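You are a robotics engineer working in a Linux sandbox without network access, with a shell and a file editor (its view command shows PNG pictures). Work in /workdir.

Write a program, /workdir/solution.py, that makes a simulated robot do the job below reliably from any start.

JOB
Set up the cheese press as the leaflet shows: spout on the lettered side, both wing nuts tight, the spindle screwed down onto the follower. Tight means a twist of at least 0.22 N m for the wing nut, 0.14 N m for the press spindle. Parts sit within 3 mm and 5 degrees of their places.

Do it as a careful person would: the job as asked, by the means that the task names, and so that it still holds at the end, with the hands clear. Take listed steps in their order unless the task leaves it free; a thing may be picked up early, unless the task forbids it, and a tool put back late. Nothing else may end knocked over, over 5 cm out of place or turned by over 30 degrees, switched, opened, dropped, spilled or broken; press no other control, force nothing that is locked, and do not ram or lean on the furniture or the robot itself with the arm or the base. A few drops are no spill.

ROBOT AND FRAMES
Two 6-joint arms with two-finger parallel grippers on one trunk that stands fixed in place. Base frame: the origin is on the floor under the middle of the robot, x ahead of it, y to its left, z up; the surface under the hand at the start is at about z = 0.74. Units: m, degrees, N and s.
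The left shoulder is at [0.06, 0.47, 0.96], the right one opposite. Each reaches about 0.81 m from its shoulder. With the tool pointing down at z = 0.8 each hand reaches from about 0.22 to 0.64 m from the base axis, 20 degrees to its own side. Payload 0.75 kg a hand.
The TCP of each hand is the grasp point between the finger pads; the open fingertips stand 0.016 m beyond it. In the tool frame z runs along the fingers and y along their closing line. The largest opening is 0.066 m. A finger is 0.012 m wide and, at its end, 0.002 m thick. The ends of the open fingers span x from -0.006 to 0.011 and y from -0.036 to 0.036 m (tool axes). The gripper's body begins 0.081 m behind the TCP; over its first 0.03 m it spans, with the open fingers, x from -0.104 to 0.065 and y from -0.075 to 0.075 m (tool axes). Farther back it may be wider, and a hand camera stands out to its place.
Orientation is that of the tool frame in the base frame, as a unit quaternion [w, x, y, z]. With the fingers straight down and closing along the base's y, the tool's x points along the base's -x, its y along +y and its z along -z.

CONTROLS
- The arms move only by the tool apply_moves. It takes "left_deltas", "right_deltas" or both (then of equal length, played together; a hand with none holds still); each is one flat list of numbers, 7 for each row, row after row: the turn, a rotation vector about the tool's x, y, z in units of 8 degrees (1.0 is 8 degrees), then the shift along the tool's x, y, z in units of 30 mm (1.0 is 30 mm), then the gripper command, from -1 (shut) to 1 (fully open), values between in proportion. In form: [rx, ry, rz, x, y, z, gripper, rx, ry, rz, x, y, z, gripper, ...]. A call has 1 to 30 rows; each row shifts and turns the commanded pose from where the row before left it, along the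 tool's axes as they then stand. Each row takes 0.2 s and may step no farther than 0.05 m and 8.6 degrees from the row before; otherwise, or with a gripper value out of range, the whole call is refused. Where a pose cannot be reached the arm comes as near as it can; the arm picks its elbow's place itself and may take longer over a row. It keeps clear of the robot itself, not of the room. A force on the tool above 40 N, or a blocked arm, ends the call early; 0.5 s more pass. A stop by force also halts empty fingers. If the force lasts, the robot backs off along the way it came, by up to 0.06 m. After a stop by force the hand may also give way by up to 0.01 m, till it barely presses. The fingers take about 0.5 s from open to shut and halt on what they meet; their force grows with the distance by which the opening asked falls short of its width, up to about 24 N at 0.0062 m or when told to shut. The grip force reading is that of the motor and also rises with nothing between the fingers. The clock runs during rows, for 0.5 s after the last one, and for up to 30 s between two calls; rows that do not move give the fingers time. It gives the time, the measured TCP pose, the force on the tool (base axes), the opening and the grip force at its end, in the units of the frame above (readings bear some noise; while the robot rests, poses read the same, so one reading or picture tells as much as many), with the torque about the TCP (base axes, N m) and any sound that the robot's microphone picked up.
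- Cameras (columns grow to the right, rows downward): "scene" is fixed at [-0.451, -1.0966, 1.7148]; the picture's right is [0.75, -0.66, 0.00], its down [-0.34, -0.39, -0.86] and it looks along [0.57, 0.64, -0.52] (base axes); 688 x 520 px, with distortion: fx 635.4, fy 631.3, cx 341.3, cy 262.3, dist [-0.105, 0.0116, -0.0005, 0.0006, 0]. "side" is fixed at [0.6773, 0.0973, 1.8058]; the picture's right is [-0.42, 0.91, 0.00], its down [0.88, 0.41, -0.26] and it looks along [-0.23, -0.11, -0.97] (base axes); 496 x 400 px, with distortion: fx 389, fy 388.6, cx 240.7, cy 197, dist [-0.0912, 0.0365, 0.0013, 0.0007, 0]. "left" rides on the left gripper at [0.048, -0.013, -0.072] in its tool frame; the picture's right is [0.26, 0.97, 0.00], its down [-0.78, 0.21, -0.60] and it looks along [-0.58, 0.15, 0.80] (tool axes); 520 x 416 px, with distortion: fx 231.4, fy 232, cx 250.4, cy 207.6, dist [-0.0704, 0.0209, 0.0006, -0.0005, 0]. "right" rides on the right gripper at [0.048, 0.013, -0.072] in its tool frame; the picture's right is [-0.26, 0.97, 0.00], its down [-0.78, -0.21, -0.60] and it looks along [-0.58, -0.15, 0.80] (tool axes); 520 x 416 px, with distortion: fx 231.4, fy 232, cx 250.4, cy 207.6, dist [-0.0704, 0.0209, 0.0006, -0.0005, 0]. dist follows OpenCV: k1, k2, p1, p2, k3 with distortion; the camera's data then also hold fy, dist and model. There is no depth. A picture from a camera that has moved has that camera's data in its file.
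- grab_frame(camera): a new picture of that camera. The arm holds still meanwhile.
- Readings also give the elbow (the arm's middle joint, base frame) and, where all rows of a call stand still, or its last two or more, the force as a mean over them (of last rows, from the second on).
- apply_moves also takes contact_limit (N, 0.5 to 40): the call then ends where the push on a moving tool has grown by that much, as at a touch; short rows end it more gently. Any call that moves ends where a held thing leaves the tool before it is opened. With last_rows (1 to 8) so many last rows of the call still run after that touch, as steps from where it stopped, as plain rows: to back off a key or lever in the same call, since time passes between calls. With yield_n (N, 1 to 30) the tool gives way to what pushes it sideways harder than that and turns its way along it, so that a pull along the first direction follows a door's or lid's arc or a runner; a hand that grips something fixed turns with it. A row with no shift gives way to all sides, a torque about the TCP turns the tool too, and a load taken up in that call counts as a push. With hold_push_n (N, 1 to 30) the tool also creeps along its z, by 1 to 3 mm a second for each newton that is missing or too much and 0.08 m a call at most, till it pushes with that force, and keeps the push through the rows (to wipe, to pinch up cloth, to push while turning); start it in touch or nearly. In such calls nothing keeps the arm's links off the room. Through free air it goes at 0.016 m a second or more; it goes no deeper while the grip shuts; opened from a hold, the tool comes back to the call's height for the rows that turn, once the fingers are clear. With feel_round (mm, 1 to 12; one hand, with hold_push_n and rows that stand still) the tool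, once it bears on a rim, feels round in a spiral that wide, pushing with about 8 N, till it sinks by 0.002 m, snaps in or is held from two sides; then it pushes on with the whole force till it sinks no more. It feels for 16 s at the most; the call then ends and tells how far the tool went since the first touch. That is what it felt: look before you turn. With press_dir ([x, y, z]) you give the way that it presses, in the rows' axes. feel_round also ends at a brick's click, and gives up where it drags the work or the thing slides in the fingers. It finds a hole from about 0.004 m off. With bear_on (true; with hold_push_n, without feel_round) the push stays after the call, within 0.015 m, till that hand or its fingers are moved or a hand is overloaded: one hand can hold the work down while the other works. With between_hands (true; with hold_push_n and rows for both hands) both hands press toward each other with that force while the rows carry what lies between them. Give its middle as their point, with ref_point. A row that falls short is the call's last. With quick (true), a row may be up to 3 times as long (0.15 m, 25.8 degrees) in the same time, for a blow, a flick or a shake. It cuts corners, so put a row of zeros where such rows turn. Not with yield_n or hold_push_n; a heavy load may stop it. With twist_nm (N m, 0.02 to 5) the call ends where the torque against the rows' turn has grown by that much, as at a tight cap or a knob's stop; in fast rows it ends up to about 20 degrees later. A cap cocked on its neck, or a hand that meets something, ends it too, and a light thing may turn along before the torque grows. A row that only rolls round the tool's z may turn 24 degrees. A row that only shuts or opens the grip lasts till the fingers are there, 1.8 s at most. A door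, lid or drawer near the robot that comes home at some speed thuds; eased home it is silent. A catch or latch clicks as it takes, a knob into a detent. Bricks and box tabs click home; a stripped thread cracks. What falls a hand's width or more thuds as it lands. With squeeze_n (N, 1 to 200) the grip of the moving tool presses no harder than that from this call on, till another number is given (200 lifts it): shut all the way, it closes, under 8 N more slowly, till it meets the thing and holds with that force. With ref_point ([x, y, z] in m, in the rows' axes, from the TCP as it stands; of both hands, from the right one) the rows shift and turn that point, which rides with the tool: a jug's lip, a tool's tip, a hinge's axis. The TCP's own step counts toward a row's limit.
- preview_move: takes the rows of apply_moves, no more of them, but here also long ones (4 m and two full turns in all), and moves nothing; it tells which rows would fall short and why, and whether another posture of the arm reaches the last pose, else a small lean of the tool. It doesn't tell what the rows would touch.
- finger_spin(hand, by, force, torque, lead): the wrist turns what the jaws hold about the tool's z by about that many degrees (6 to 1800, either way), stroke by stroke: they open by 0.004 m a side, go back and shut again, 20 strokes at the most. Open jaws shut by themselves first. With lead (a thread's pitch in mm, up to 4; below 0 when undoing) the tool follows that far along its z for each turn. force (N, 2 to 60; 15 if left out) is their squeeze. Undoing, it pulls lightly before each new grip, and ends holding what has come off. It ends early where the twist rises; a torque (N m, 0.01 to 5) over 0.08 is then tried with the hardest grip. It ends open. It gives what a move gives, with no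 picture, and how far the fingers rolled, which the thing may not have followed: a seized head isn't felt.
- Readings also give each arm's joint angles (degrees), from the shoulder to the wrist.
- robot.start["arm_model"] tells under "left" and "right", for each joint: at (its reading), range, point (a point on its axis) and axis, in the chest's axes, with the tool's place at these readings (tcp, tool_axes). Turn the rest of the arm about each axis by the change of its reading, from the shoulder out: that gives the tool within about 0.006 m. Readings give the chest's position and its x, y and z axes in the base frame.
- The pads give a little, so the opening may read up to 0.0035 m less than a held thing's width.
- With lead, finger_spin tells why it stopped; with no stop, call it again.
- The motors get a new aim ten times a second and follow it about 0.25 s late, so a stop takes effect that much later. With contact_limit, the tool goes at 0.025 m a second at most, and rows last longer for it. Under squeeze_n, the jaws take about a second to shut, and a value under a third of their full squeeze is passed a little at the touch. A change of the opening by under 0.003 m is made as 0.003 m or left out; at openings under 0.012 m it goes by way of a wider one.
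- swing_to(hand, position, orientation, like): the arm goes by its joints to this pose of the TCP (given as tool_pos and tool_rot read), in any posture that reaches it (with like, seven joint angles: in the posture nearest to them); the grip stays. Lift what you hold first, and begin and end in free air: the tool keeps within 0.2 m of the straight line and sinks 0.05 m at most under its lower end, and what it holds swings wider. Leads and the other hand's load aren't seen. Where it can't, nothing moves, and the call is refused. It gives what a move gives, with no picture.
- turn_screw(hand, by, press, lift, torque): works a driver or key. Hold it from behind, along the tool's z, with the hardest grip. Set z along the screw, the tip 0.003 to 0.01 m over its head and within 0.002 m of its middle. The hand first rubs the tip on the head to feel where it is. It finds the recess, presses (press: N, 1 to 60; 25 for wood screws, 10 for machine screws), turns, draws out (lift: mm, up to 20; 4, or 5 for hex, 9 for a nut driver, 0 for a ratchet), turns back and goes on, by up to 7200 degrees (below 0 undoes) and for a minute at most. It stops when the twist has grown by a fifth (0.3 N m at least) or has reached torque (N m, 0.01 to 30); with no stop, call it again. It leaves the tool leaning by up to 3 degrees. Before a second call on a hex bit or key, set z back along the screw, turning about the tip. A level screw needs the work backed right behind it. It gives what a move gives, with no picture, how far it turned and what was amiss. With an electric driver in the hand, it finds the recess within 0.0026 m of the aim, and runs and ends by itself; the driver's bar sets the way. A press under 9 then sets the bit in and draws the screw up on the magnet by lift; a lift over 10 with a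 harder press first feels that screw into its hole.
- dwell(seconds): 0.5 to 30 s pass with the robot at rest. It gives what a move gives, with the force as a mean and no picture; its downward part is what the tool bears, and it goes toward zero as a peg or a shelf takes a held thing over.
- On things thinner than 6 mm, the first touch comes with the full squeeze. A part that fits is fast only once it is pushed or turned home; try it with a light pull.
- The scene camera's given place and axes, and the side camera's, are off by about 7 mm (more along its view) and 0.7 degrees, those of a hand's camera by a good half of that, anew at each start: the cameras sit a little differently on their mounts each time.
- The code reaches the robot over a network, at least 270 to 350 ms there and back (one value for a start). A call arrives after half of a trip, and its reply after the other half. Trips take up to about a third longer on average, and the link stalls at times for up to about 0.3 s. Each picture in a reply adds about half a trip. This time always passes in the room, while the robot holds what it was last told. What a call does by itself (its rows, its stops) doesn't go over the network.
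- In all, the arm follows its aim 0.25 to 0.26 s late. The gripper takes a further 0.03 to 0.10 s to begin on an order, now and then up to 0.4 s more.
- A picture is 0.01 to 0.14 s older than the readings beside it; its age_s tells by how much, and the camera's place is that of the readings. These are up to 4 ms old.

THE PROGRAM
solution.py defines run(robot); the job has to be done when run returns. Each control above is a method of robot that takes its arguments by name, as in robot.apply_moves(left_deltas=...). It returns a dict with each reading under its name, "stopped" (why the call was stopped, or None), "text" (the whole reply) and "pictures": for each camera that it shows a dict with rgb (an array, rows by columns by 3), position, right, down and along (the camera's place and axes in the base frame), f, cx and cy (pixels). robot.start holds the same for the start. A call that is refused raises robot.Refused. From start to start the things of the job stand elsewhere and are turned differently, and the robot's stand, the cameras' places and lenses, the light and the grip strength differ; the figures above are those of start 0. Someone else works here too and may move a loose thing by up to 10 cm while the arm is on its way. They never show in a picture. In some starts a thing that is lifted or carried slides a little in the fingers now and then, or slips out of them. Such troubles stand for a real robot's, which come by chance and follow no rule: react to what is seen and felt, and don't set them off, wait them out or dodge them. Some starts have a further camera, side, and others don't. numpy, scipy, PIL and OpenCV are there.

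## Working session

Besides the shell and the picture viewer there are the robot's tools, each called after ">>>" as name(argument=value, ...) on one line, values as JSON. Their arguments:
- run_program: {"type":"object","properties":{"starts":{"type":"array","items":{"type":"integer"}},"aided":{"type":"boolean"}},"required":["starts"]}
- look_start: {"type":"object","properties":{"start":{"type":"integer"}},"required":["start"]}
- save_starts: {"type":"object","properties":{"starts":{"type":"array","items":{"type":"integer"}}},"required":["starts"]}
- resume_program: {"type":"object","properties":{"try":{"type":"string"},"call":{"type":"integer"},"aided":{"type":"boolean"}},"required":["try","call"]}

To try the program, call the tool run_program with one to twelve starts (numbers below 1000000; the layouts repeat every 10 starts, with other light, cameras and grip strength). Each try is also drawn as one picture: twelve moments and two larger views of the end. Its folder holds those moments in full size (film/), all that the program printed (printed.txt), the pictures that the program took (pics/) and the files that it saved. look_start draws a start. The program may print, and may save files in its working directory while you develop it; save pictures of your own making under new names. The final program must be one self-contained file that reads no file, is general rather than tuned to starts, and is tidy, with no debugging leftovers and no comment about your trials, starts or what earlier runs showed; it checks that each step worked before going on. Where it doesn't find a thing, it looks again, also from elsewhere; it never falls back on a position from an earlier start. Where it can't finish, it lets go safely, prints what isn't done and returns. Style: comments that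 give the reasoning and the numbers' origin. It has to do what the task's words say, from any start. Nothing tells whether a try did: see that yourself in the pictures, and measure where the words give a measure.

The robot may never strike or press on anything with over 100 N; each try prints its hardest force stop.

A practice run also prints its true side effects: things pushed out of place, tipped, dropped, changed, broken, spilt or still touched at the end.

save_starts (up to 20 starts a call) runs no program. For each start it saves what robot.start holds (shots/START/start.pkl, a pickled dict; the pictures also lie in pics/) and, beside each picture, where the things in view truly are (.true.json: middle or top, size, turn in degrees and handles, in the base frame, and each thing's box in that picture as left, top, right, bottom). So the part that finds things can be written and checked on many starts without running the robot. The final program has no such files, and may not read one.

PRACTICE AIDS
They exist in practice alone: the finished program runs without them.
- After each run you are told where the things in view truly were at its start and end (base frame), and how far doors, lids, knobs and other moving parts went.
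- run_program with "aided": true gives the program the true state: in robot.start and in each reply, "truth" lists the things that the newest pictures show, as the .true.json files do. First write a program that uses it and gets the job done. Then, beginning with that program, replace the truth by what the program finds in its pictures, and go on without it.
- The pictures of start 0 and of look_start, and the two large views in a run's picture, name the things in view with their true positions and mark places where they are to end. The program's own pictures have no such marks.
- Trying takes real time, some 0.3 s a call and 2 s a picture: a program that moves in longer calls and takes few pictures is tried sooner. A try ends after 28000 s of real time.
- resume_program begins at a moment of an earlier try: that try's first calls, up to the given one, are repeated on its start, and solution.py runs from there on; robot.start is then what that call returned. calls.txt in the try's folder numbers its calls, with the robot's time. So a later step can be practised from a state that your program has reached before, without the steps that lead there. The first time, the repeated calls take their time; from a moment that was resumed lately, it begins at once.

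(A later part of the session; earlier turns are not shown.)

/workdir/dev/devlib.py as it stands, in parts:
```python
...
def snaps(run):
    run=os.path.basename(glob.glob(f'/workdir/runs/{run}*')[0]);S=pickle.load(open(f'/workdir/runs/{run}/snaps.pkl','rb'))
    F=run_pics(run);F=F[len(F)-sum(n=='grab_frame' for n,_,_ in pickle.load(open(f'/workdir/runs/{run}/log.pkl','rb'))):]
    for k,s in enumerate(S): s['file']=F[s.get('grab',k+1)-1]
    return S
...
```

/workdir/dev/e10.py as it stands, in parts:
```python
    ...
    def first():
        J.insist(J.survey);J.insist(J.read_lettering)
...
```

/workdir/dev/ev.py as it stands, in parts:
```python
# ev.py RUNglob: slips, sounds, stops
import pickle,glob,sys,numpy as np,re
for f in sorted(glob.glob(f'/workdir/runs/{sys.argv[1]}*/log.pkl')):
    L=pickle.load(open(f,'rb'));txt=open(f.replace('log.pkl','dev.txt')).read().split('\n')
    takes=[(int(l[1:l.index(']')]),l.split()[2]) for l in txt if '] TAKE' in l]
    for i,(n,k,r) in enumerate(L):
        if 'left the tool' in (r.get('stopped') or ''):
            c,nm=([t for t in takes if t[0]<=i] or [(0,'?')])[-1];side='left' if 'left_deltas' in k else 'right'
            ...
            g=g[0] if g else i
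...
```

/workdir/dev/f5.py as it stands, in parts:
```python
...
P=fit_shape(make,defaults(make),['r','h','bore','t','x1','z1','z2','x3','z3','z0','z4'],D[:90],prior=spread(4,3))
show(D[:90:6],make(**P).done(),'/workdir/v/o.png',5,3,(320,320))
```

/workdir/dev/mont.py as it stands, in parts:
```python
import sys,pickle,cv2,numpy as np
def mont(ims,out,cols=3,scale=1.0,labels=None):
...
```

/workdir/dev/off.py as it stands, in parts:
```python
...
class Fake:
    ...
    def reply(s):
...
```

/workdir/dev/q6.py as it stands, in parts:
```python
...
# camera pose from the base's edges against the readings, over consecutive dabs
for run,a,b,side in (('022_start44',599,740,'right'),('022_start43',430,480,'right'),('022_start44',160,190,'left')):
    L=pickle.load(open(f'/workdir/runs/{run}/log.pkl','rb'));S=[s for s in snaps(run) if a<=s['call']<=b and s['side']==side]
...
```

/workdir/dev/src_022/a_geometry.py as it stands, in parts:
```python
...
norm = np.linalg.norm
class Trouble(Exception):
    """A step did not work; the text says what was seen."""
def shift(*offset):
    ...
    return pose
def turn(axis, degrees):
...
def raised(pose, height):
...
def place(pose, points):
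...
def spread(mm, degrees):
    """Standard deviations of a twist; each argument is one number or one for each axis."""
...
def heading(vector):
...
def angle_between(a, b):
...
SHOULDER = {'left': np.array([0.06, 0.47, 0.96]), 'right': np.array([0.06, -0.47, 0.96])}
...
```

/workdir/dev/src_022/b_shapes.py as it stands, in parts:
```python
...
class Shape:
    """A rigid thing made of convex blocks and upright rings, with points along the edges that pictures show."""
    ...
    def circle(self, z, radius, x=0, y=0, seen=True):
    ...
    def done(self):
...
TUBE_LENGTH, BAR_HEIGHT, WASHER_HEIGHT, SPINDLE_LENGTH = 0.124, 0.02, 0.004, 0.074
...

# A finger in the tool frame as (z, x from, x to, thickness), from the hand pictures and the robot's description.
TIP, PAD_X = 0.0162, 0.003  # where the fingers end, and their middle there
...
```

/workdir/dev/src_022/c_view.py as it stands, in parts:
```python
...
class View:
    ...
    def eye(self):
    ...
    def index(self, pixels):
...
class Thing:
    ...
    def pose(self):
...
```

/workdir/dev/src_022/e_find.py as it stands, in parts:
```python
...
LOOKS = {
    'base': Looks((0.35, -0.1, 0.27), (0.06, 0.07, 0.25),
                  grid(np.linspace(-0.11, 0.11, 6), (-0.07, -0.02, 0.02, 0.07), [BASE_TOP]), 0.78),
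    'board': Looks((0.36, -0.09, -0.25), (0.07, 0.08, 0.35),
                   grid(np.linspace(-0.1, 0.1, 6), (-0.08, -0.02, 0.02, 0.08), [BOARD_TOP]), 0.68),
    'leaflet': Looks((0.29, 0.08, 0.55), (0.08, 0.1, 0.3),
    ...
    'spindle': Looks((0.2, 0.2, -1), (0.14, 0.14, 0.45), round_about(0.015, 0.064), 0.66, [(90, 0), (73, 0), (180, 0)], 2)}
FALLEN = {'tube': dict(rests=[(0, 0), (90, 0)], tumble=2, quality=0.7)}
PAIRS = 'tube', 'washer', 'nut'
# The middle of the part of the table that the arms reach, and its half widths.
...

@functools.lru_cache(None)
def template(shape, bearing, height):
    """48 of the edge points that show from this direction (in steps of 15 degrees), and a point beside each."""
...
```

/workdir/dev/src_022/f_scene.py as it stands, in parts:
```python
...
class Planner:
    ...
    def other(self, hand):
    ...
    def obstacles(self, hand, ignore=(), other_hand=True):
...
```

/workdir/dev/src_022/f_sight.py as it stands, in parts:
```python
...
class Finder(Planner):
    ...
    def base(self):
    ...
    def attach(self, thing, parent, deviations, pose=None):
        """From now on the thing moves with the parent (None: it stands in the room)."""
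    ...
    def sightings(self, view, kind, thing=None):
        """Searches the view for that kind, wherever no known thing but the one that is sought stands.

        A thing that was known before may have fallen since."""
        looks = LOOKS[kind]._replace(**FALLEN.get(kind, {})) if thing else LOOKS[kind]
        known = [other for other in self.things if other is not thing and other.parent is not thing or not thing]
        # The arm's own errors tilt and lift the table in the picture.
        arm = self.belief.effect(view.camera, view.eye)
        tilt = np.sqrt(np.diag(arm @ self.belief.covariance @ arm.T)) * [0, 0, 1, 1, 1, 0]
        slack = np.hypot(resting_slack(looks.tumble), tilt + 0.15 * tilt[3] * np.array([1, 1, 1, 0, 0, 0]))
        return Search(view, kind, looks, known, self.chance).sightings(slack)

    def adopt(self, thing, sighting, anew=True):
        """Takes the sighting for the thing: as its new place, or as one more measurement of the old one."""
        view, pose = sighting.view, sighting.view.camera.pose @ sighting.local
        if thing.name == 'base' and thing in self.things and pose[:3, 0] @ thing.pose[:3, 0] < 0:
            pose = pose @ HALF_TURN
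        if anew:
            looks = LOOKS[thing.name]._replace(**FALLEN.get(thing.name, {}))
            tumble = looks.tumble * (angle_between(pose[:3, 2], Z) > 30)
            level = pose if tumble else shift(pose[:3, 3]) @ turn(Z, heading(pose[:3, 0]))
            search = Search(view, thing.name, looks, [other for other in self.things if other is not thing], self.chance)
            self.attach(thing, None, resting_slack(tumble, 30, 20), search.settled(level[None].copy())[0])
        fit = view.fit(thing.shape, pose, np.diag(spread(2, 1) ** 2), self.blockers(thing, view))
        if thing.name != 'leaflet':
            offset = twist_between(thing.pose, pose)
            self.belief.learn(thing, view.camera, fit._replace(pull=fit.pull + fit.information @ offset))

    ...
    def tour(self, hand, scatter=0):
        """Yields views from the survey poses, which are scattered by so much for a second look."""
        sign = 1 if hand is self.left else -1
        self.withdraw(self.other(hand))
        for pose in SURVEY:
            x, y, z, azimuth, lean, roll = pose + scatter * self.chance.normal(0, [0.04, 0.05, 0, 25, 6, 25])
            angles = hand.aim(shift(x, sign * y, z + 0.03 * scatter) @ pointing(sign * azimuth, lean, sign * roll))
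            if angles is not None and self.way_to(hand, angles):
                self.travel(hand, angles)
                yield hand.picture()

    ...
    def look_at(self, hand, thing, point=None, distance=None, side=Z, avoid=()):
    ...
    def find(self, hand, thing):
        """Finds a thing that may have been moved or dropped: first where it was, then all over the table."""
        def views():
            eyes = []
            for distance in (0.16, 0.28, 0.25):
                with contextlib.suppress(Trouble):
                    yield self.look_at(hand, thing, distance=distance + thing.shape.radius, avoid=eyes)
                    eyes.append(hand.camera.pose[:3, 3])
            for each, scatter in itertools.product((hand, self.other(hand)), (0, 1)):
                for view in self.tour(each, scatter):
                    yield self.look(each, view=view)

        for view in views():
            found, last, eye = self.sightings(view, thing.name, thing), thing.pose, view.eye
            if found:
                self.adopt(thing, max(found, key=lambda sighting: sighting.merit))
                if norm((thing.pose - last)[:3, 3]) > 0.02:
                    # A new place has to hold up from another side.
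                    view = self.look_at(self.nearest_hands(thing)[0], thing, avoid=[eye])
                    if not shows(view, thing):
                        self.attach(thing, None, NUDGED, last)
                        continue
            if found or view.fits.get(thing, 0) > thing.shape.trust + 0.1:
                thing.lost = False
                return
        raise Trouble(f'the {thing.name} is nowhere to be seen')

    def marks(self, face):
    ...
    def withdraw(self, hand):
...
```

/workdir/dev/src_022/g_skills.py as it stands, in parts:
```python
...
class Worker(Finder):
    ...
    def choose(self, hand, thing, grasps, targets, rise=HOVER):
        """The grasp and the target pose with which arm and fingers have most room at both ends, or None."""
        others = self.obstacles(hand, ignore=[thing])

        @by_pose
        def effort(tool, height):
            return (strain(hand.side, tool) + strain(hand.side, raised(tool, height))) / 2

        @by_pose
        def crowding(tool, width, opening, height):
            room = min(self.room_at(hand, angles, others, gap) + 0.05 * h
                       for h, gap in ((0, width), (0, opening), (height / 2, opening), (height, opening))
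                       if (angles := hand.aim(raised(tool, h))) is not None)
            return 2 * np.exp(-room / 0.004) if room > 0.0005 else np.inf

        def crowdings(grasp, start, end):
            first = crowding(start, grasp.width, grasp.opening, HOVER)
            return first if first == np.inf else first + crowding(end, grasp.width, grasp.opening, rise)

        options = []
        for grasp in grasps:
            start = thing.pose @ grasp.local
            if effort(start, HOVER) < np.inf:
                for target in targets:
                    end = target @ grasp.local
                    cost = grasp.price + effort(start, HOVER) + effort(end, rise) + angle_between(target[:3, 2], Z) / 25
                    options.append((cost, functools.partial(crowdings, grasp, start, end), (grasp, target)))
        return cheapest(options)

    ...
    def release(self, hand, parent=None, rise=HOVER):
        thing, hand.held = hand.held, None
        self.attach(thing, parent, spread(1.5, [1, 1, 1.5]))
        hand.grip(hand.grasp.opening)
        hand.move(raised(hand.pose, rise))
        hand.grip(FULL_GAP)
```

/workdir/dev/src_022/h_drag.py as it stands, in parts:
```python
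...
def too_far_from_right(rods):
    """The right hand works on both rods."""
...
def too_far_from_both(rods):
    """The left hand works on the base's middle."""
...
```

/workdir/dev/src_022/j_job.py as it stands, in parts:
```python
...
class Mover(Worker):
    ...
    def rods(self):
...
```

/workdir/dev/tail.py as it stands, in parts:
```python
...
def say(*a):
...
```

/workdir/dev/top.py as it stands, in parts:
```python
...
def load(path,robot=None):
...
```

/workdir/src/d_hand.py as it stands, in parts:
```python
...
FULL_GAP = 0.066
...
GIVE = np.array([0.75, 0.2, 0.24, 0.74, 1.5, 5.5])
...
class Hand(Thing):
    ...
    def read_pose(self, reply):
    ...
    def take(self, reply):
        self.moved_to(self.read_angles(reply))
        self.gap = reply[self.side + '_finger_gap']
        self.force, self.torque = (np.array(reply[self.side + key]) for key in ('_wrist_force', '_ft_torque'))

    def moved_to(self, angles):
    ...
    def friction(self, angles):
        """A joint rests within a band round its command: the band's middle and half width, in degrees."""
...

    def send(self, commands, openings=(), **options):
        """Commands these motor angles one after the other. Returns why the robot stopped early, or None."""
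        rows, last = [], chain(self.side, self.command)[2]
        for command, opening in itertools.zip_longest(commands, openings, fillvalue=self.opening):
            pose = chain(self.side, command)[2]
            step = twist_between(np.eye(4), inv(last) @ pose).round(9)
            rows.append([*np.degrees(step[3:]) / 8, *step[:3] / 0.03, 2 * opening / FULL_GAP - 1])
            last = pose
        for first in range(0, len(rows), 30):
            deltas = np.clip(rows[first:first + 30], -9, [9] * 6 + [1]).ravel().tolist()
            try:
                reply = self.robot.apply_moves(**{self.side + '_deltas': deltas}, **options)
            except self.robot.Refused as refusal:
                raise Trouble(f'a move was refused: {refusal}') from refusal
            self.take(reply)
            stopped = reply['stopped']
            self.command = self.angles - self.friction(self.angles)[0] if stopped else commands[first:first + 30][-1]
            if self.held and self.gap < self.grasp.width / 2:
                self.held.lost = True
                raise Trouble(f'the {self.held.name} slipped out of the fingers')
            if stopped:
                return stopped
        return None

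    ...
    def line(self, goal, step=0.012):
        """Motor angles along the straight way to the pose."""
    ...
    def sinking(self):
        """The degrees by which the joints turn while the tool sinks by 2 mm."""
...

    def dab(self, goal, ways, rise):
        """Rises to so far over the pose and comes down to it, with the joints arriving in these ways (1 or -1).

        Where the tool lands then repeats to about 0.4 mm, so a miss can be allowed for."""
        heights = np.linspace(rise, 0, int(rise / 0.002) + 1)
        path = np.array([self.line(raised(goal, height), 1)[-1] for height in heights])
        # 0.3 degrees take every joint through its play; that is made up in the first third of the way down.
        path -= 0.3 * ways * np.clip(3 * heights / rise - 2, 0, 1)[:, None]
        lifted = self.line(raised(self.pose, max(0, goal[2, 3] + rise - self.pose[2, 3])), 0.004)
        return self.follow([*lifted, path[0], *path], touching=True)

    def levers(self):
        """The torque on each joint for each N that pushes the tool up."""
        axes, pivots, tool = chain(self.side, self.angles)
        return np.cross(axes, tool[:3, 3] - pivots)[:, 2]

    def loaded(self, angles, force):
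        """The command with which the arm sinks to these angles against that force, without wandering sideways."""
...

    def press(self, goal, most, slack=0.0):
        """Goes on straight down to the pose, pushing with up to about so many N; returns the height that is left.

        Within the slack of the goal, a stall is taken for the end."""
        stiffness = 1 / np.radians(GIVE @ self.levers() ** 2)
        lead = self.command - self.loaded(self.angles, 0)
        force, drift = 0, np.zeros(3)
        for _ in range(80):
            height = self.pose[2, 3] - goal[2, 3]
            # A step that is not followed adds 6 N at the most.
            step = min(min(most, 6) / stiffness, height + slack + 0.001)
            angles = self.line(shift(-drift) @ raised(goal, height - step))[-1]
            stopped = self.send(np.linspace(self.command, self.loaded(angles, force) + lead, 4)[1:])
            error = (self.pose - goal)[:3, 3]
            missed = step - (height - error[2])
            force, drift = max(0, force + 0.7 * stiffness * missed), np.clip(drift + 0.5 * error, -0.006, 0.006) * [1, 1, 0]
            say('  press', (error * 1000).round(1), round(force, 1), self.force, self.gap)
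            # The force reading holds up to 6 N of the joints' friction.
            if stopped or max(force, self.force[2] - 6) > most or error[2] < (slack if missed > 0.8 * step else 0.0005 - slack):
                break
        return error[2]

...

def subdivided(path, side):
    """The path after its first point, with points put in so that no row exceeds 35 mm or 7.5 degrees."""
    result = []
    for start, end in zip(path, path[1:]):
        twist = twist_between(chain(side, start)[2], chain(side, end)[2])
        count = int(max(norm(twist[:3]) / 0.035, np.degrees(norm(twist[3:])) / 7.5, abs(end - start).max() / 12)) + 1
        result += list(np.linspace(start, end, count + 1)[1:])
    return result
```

```bash
cd /workdir; python3 dev/ev.py '022*' | cut -c1-260; python3 dev/ev.py '021*' | cut -c1-260
```

```text
start43 624 crossbar dt 5.2 gap 0.0334 ff 27.0 grip z 0.7602 -> [0.5088, -0.514, 0.8293] stopped in row 4 ( / 30 then [([0.483, -0.583, 0.757], 90)]
start44 741 washer dt 234.0 gap 0.0248 ff 33.3 grip z 0.7783 -> [0.2823, -0.0017, 0.9653] stopped in row 11  / 11 then [([0.313, 0.056, 0.777], 180), ([0.418, -0.113, 0.922], 0)]
start45 1045 nut dt 2.2 gap 0.0445 ff 28.1 grip z 0.7588 -> [0.4185, -0.526, 0.8019] stopped in row 6 ( / 7 then [([0.424, -0.528, 0.751], 0)]
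start31 329 tube dt 2.6 gap 0.0193 ff 22.9 grip z 0.865 -> [0.6002, -0.3204, 0.9068] stopped in row 7 ( / 7 then [([0.601, -0.25, 0.812], 0), ([0.596, -0.32, 0.812], 0)]
start32 737 nut dt 2.2 gap 0.0137 ff 27.9 grip z 0.7591 -> [0.4182, -0.5683, 0.7985] stopped in row 6 ( / 7 then [([0.432, -0.565, 0.751], 0), ([0.544, -0.472, 0.749], 90)]
start32 756 nut dt 6.2 gap 0.0164 ff 27.9 grip z 0.7606 -> [0.4412, -0.4887, 0.8357] stopped in row 9 ( / 30 then [([0.472, -0.482, 0.748], 126), ([0.544, -0.472, 0.749], 90)]
start33 650 nut dt 10.3 gap 0.0143 ff 33.0 grip z 0.7597 -> [0.4399, -0.5496, 0.7803] stopped in row 4 ( / 11 then [([0.442, -0.561, 0.749], 90)]
start33 887 nut dt 191.5 gap 0.0161 ff 32.8 grip z 0.7607 -> [0.3107, -0.0391, 0.9526] stopped in row 19  / 19 then [([0.314, -0.029, 0.935], 0), ([0.26, -0.211, 0.935], 0)]
start34 144 tray dt 11.2 gap 0.0016 ff 33.1 grip z 0.7609 -> [0.3112, -0.0842, 1.0113] stopped in row 26  / 30 then [([0.346, -0.116, 0.773], 163)]
start35 118 tray dt 2.2 gap 0.002 ff 25.3 grip z 0.7609 -> [0.398, 0.2284, 0.8006] stopped in row 5 ( / 7 then [([0.387, 0.268, 0.75], 0)]
start38 691 nut dt 15.9 gap 0.0441 ff 26.2 grip z 0.7597 -> [0.4585, -0.5512, 0.7527] stopped in row 11  / 11 then [([0.467, -0.531, 0.751], 0), ([0.48, -0.399, 0.759], 90)]
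```

```bash
cd /workdir/dev; python3 - <<'E'
from devlib import *
S=snaps('022_start43');print([(s['call'],s['side']) for s in S if 610<s['call']<650])
ims=[]
for s in S:
    if 612<s['call']<636:
        im=cv2.imread(s['file']);cv2.putText(im,str(s['call']),(3,16),0,.6,(0,255,255),2);ims.append(im)
mont(ims[:6],'/workdir/v/o.png',3,1)
L=pickle.load(open('/workdir/runs/022_start43/log.pkl','rb'))
print([t for n,k,r in L[625:640] for t in r.get('truth') or [] if 'cross' in t['name']][0])
E
```

```text
[(611, 'right'), (615, 'right'), (619, 'right'), (623, 'right'), (630, 'right'), (632, 'right'), (634, 'right')]
{'name': 'crossbar', 'centre': [0.483, -0.583, 0.757], 'size': [0.23, 0.034, 0.02], 'yaw': -6.0, 'tilt': 90, 'foot_top_z': [0.74, 0.774]}
```

View /workdir/v/o.png

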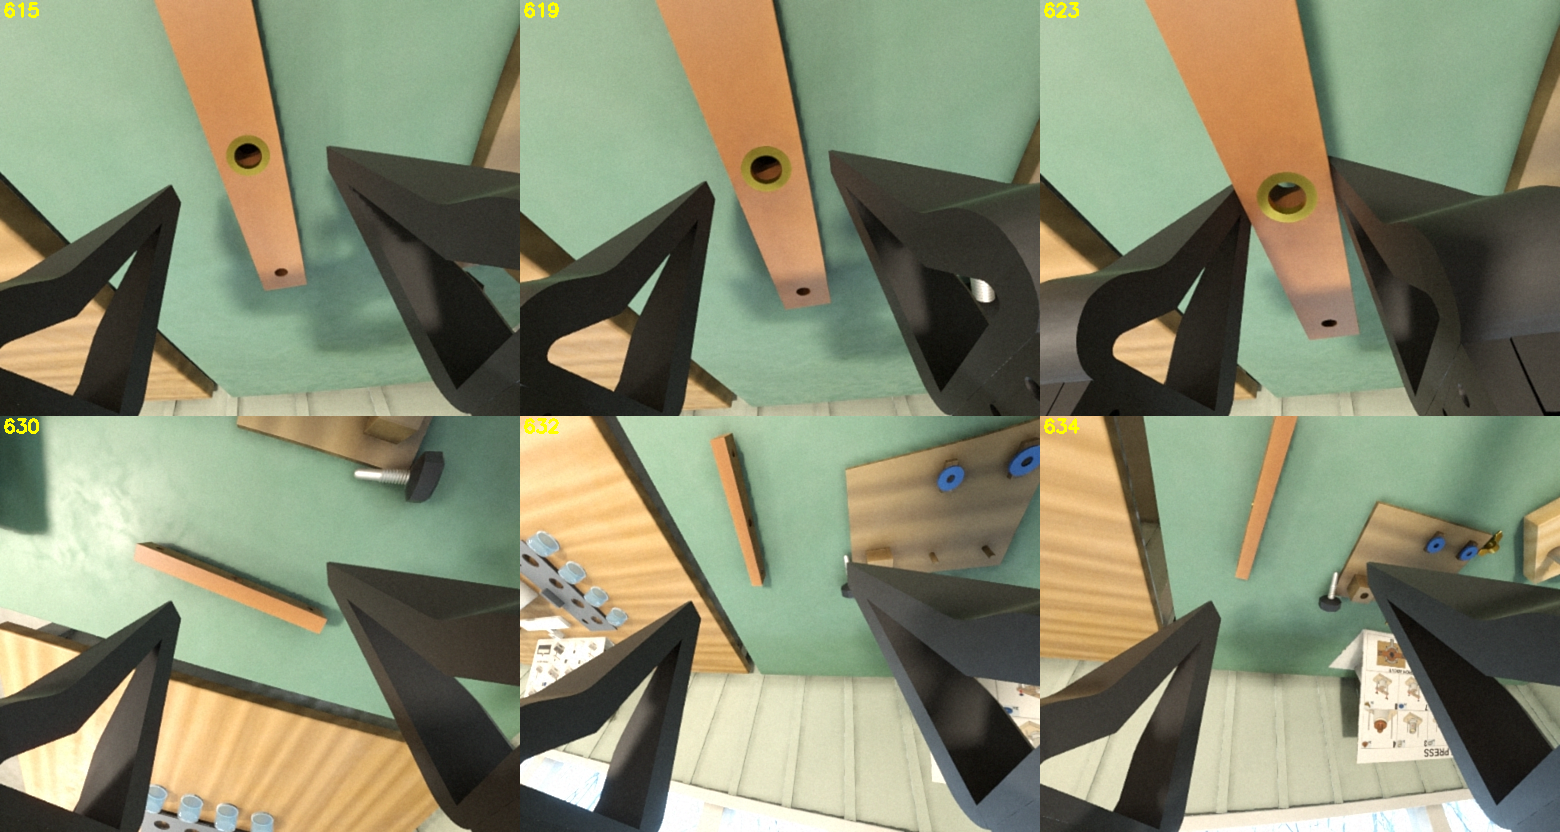

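```bash
cd /workdir/dev; cat top.py | head -30; python3 - <<'E'
from top import *
for f in sorted(glob.glob('/workdir/runs/02[12]*/nearleft.state')):
    try: J=load(f)
    except Exception as e: print(f,e);continue
    r=J.rods()[None];print(f.split('/')[-2],J.base.pose[:2,3].round(3),round(heading(J.base.pose[:2,0])),too_far_from_both(r).round(3),too_far_from_right(r).round(3),norm(r.mean(1)-SHOULDER['left'][:2]).round(3))
E
grep -h TROUBLE ../runs/022_start4[0-9]/dev.txt | cut -c1-120 | sed 's/^\[[0-9]*\] //' | sort | uniq -c | sort -rn
```

```text
# top.py RUN:STATE ... : plan views of saved states
from devlib import *
class Dev(Job): pass
def load(path,robot=None):
    class Un(pickle.Unpickler):
        def persistent_load(s,p): return robot if p[0]=='robot' else SHAPES[p[1]] if p[0]=='shape' else None if p[0]=='none' else globals()[p[1]]
    return Un(open(path,'rb')).load()
def plan_view(things,tag='',extra=()):
    s=450;im=np.full((int(.8*s),int(1.4*s),3),255,np.uint8)
    px=lambda p:np.c_[(0.7-p[:,1])*s,(0.92-p[:,0])*s].round().astype(np.int32)
    for side in SHOULDER:
        for r in (.552,.59,.69): cv2.circle(im,tuple(map(int,px(SHOULDER[side][None])[0])),int(r*s),(220,220,220))
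    cv2.line(im,*[tuple(map(int,q)) for q in px(np.array([[PLATFORM_EDGE,-.6],[PLATFORM_EDGE,.6]]))],(0,0,0))
    for name,pose,col in [(t.name,t.pose,(0,0,0)) for t in things]+list(extra):
        sk=place(pose,SHAPES[name].skin)[:,:2];cv2.polylines(im,[px(sk[ConvexHull(sk).vertices])],True,col)
        cv2.putText(im,name[:3],tuple(map(int,px(sk.mean(0)[None])[0]-[10,-3])),0,.35,(200,0,0))
        if name=='base': cv2.circle(im,tuple(map(int,px(place(pose,np.array([[0,-.08,0]])))[0])),3,(0,0,255),-1)
    cv2.putText(im,tag,(4,14),0,.5,(0,0,200));return im
if __name__=='__main__':
    mont([plan_view(load(glob.glob(f'/workdir/runs/{a.split(":")[0]}*/{a.split(":")[1]}.state')[0]).things,a) for a in sys.argv[1:]],'/workdir/v/top.png',3,1)
021_start30 [0.362 0.043] -32 [0.077] [0.077] 0.523
021_start31 [ 0.348 -0.001] 174 [0.069] [0.068] 0.552
021_start32 [ 0.334 -0.   ] 178 [0.064] [0.064] 0.544
021_start33 [0.356 0.008] 156 [0.052] [0.052] 0.549
021_start34 [0.36  0.008] 158 [0.059] [0.059] 0.551
021_start35 [0.337 0.007] 177 [0.07] [0.07] 0.539
021_start36 [0.357 0.015] -17 [0.07] [0.07] 0.544
021_start37 [0.363 0.067] -32 [0.098] [0.098] 0.504
021_start38 [ 0.325 -0.017] -1 [0.049] [0.048] 0.554
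021_start39 [0.359 0.01 ] 150 [0.046] [0.046] 0.549
022_start40 [ 0.345 -0.043] -36 [0.015] [0.] 0.587
022_start41 [ 0.355 -0.056] 148 [0.021] [0.] 0.603
022_start42 [ 0.35  -0.035] 142 [0.021] [0.008] 0.583
022_start43 [ 0.349 -0.05 ] -35 [0.018] [0.] 0.595
022_start44 [ 0.347 -0.051] 142 [0.018] [0.] 0.595
022_start45 [ 0.289 -0.106] 90 [0.028] [0.] 0.62
022_start46 [ 0.355 -0.008] -32 [0.031] [0.027] 0.562
022_start47 [ 0.343 -0.031] -34 [0.014] [0.003] 0.576
022_start48 [ 0.297 -0.098] 89 [0.026] [0.] 0.616
      5 TROUBLE no grasp for the tray
      5 TROUBLE no grasp for the crossbar
      4 TROUBLE the crossbar is nowhere to be seen
      4 TROUBLE no grasp for the washer
      3 TROUBLE the fingers closed to 2.9 mm on the nut
      2 TROUBLE the nut is nowhere to be seen
      2 TROUBLE the nut is not on its thread
      2 TROUBLE the fingers closed to 3.1 mm on the nut
      1 TROUBLE the washer slipped out of the fingers
      1 TROUBLE the washer does not go into its place
      1 TROUBLE the tube sits 55.8 mm off
      1 TROUBLE the tube sits 52.0 mm off
      1 TROUBLE the tube sits 20.6 mm off
      1 TROUBLE the tube sits 19.7 mm off
      1 TROUBLE the tube sits 131.0 mm off
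      1 TROUBLE the tube sits 130.9 mm off
      1 TROUBLE the tube sits 130.5 mm off
      1 TROUBLE the tube sits 130.4 mm off
      1 TROUBLE the tube sits 129.8 mm off
      1 TROUBLE the right hand does not reach [ 0.287 -0.207  0.962]
      1 TROUBLE the nut slipped out of the fingers
      1 TROUBLE the nut is stuck 4 mm too high
      1 TROUBLE the mold is not where it was
      1 TROUBLE the follower is not where it was
      1 TROUBLE the fingers closed to 24.7 mm on the nut
      1 TROUBLE the fingers closed to 23.8 mm on the nut
      1 TROUBLE the fingers closed to 23.5 mm on the nut
      1 TROUBLE the fingers closed to 0.0 mm on the nut
      1 TROUBLE the crossbar slipped out of the fingers
      1 TROUBLE the crossbar sits 20.7 mm off
      1 TROUBLE the crossbar is not where it was
      1 TROUBLE no grasp for the nut
      1 TROUBLE no free way for the right hand
```

```bash
cd /workdir; cat > /tmp/ed.py <<'E'
import re
def sub(f,a,b,count=1):
    p='/workdir/src/'+f;s=open(p).read();assert s.count(a)>=1,(f,a);assert count!=1 or s.count(a)==1,(f,a,s.count(a));open(p,'w').write(s.replace(a,b))
def between(f,a,b,new):
    p='/workdir/src/'+f;s=open(p).read();assert s.count(a)==1,(f,a);i=s.index(a);j=s.index(b,i+1) if b else len(s);open(p,'w').write(s[:i]+new+s[j:])
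E
cp /tmp/ed.py dev/ed.py; cd dev; python3 - <<'E'
from ed import *
f='d_hand.py'
sub(f,"""        self.force, self.torque = (np.array(reply[self.side + key]) for key in ('_wrist_force', '_ft_torque'))
""","""        self.force = np.array(reply[self.side + '_wrist_force'])
        self.torque = -self.read_pose(reply)[:3, 2] @ reply[self.side + '_ft_torque']
""")
between(f,"    def dab(","    def levers(",'''    def ways(self):
        """The ways (1 or -1) in which the joints are to arrive from above; those that hardly turn follow gravity."""
        return np.where(self.sinking() > -0.1, 1, -1)

    def dab(self, goal, ways, rise):
        """Rises to so far over the pose and comes down to it, with the joints arriving in these ways.

        Each joint is first drawn back by more than its friction band. Where the tool lands then repeats to about
        0.5 mm, so a miss can be allowed for."""
        path = np.array([self.line(raised(goal, height), 1)[-1] for height in np.linspace(rise, 0, round(rise / 0.002) + 1)])
        path = path[-1] + ways * np.minimum(ways * (path - path[-1]), 0)
        middle, half = self.friction(path[-1])
        top, down = path[0] - middle - ways * (1.45 * half + 0.2), path - middle + ways * half
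        self.send(subdivided([self.command, top, top, *np.linspace(top, down[0], 4)[:-1], *down, down[-1]], self.side))

''')
between(f,"    def press(","def subdivided(",'''    def press(self, goal, most, slack=0.0, pivot=None):
        """Goes on straight down to the pose, pushing with up to about so many N; returns the height that is left.

        Within the slack of the goal, a stall is taken for the end. Higher up, an edge may have caught in a bore;
        the tool is then rocked by 2 degrees about the pivot, if one is given."""
        stiffness = 1 / np.radians(GIVE @ self.levers() ** 2)
        lead = self.command - self.loaded(self.angles, 0)
        force, drift, rock, stalls = 0, np.zeros(3), np.eye(4), 0
        for _ in range(80):
            height = self.pose[2, 3] - goal[2, 3]
            # A step that is not followed adds 6 N at the most.
            step = min(min(most, 6) / stiffness, height + slack + 0.001)
            aim = rock @ raised(goal, height - step)
            command = self.loaded(self.line(shift(-drift) @ aim)[-1], force) + lead
            stopped = self.send(np.linspace(self.command, command, 4)[1:])
            left = self.pose[2, 3] - goal[2, 3]
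            stalled, needed = height - left < 0.2 * step, max(0, force + 0.7 * stiffness * (step - height + left))
            drift = np.clip(drift + 0.5 * (self.pose - aim)[:3, 3], -0.006, 0.006) * [1, 1, 0]
            say('  press', ((self.pose - goal)[:3, 3] * 1000).round(1), round(force, 1), self.force, self.gap, stalls)
            # The force reading holds up to 6 N of the joints' friction, and at 40 N the robot backs off.
            if needed < force or needed < most and self.force[2] < min(most + 6, 30):
                force = needed
            elif stalled and pivot is not None and stalls < 8:
                stalls += 1
                rock = shift(pivot) @ turn(place(turn(Z, 100 * stalls), X), 2) @ shift(-pivot)
            elif stalled:
                break
            if stopped or left < (slack if stalled else 0.0005 - slack):
                break
        return left

    def relax(self, keep=0.0):
        """Takes back what the command has run ahead of the arm, but for this part of the friction band."""
        middle, half = self.friction(self.angles)
        rest = self.angles - middle
        self.send(subdivided([self.command, np.clip(self.command, rest - keep * half, rest + keep * half)], self.side))

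    def grip(self, opening):
        self.opening = min(opening, FULL_GAP)
        self.send([self.command])

    def roll(self, end, step, **options):
        """Rolls the wrist to that angle in rows of up to so many degrees."""
        count = int(abs(end - self.command[5]) / step - 1e-6) + 1
        return self.send(np.linspace(self.command, [*self.command[:5], end], count + 1)[1:], **options)


''')
sub(f,"def send(self, commands, openings=(), **options):","def send(self, commands, **options):")
sub(f,"for command, opening in itertools.zip_longest(commands, openings, fillvalue=self.opening):","for command in commands:")
sub(f,"2 * opening / FULL_GAP - 1]","2 * self.opening / FULL_GAP - 1]")

f='e_find.py'
sub(f,"""FALLEN = {'tube': dict(rests=[(0, 0), (90, 0)], tumble=2, quality=0.7)}
""","""# The turns about x in which the things that stood at the start can also come to rest once they have been dropped.
FALLEN = {'tube': 90, 'crossbar': 90, 'mold': 90, 'follower': 126.7, 'tray': 180}
""")
sub(f,'''@functools.lru_cache(None)
def template''','''def fallen_looks(kind):
    looks = LOOKS[kind]
    if kind not in FALLEN:
        return looks
    return looks._replace(rests=[(0, 0), (FALLEN[kind], 0)], tumble=2, quality=min(looks.quality, 0.7))


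@functools.lru_cache(None)
def template''')
f='f_sight.py'
sub(f,"looks = LOOKS[kind]._replace(**FALLEN.get(kind, {})) if thing else LOOKS[kind]","looks = fallen_looks(kind) if thing else LOOKS[kind]")
sub(f,"looks = LOOKS[thing.name]._replace(**FALLEN.get(thing.name, {}))","looks = fallen_looks(thing.name)")
sub(f,"""                thing.lost = False
                return
        raise Trouble(f'the {thing.name} is nowhere to be seen')
""","""                if thing.name == 'crossbar':
                    self.find_flange(hand, thing)
                thing.lost = False
                return
        raise Trouble(f'the {thing.name} is nowhere to be seen')

    def find_flange(self, hand, crossbar):
        \"\"\"The crossbar's outline is the same either way up; only its upper face shows the flange of the bush.\"\"\"
        view = self.look_at(hand, crossbar, distance=0.14, side=crossbar.pose[:3, 2] + 1.1 * Z)
        poses = [crossbar.pose, crossbar.pose @ shift(0, 0, BAR_HEIGHT) @ turn(X, 180)]
        shown, hidden = sorted(poses, key=lambda pose: angle_between(pose[:3, 2], view.eye - pose[:3, 3]))
        fit = view.fit(FLANGE, shown, np.diag(spread(0.7, 0.5) ** 2))
        say('flange', fit.points, fit.quality, angle_between(shown[:3, 2], view.eye - shown[:3, 3]))
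        crossbar.local = shown if fit.quality > 0.7 else hidden
""")
f='b_shapes.py'
sub(f,"""# A finger in the tool frame""","""FLANGE = Shape(0.002).circle(BAR_HEIGHT, 0.011).done()

# A finger in the tool frame""")
f='g_skills.py'
sub(f,"""        thing, hand.held = hand.held, None
        self.attach(thing, parent, spread(1.5, [1, 1, 1.5]))
""","""        thing, hand.held = hand.held, None
        thing.lost = False
        hand.relax()
        self.attach(thing, parent, spread(1.5, [1, 1, 1.5]))
""")
sub(f,'''        others = self.obstacles(hand, ignore=[thing])
''','''        self.withdraw(self.other(hand))
        others = self.obstacles(hand, ignore=[thing])
''')
sub(f,'''"""The grasp and the target pose with which arm and fingers have most room at both ends, or None."""''','''"""The grasp and the target pose with which arm and fingers have most room at both ends, or None.

        The other hand gets out of the way first."""''')
E
sed -n 1,20p /workdir/src/h_drag.py >/dev/null
```

```text
(no output)
```

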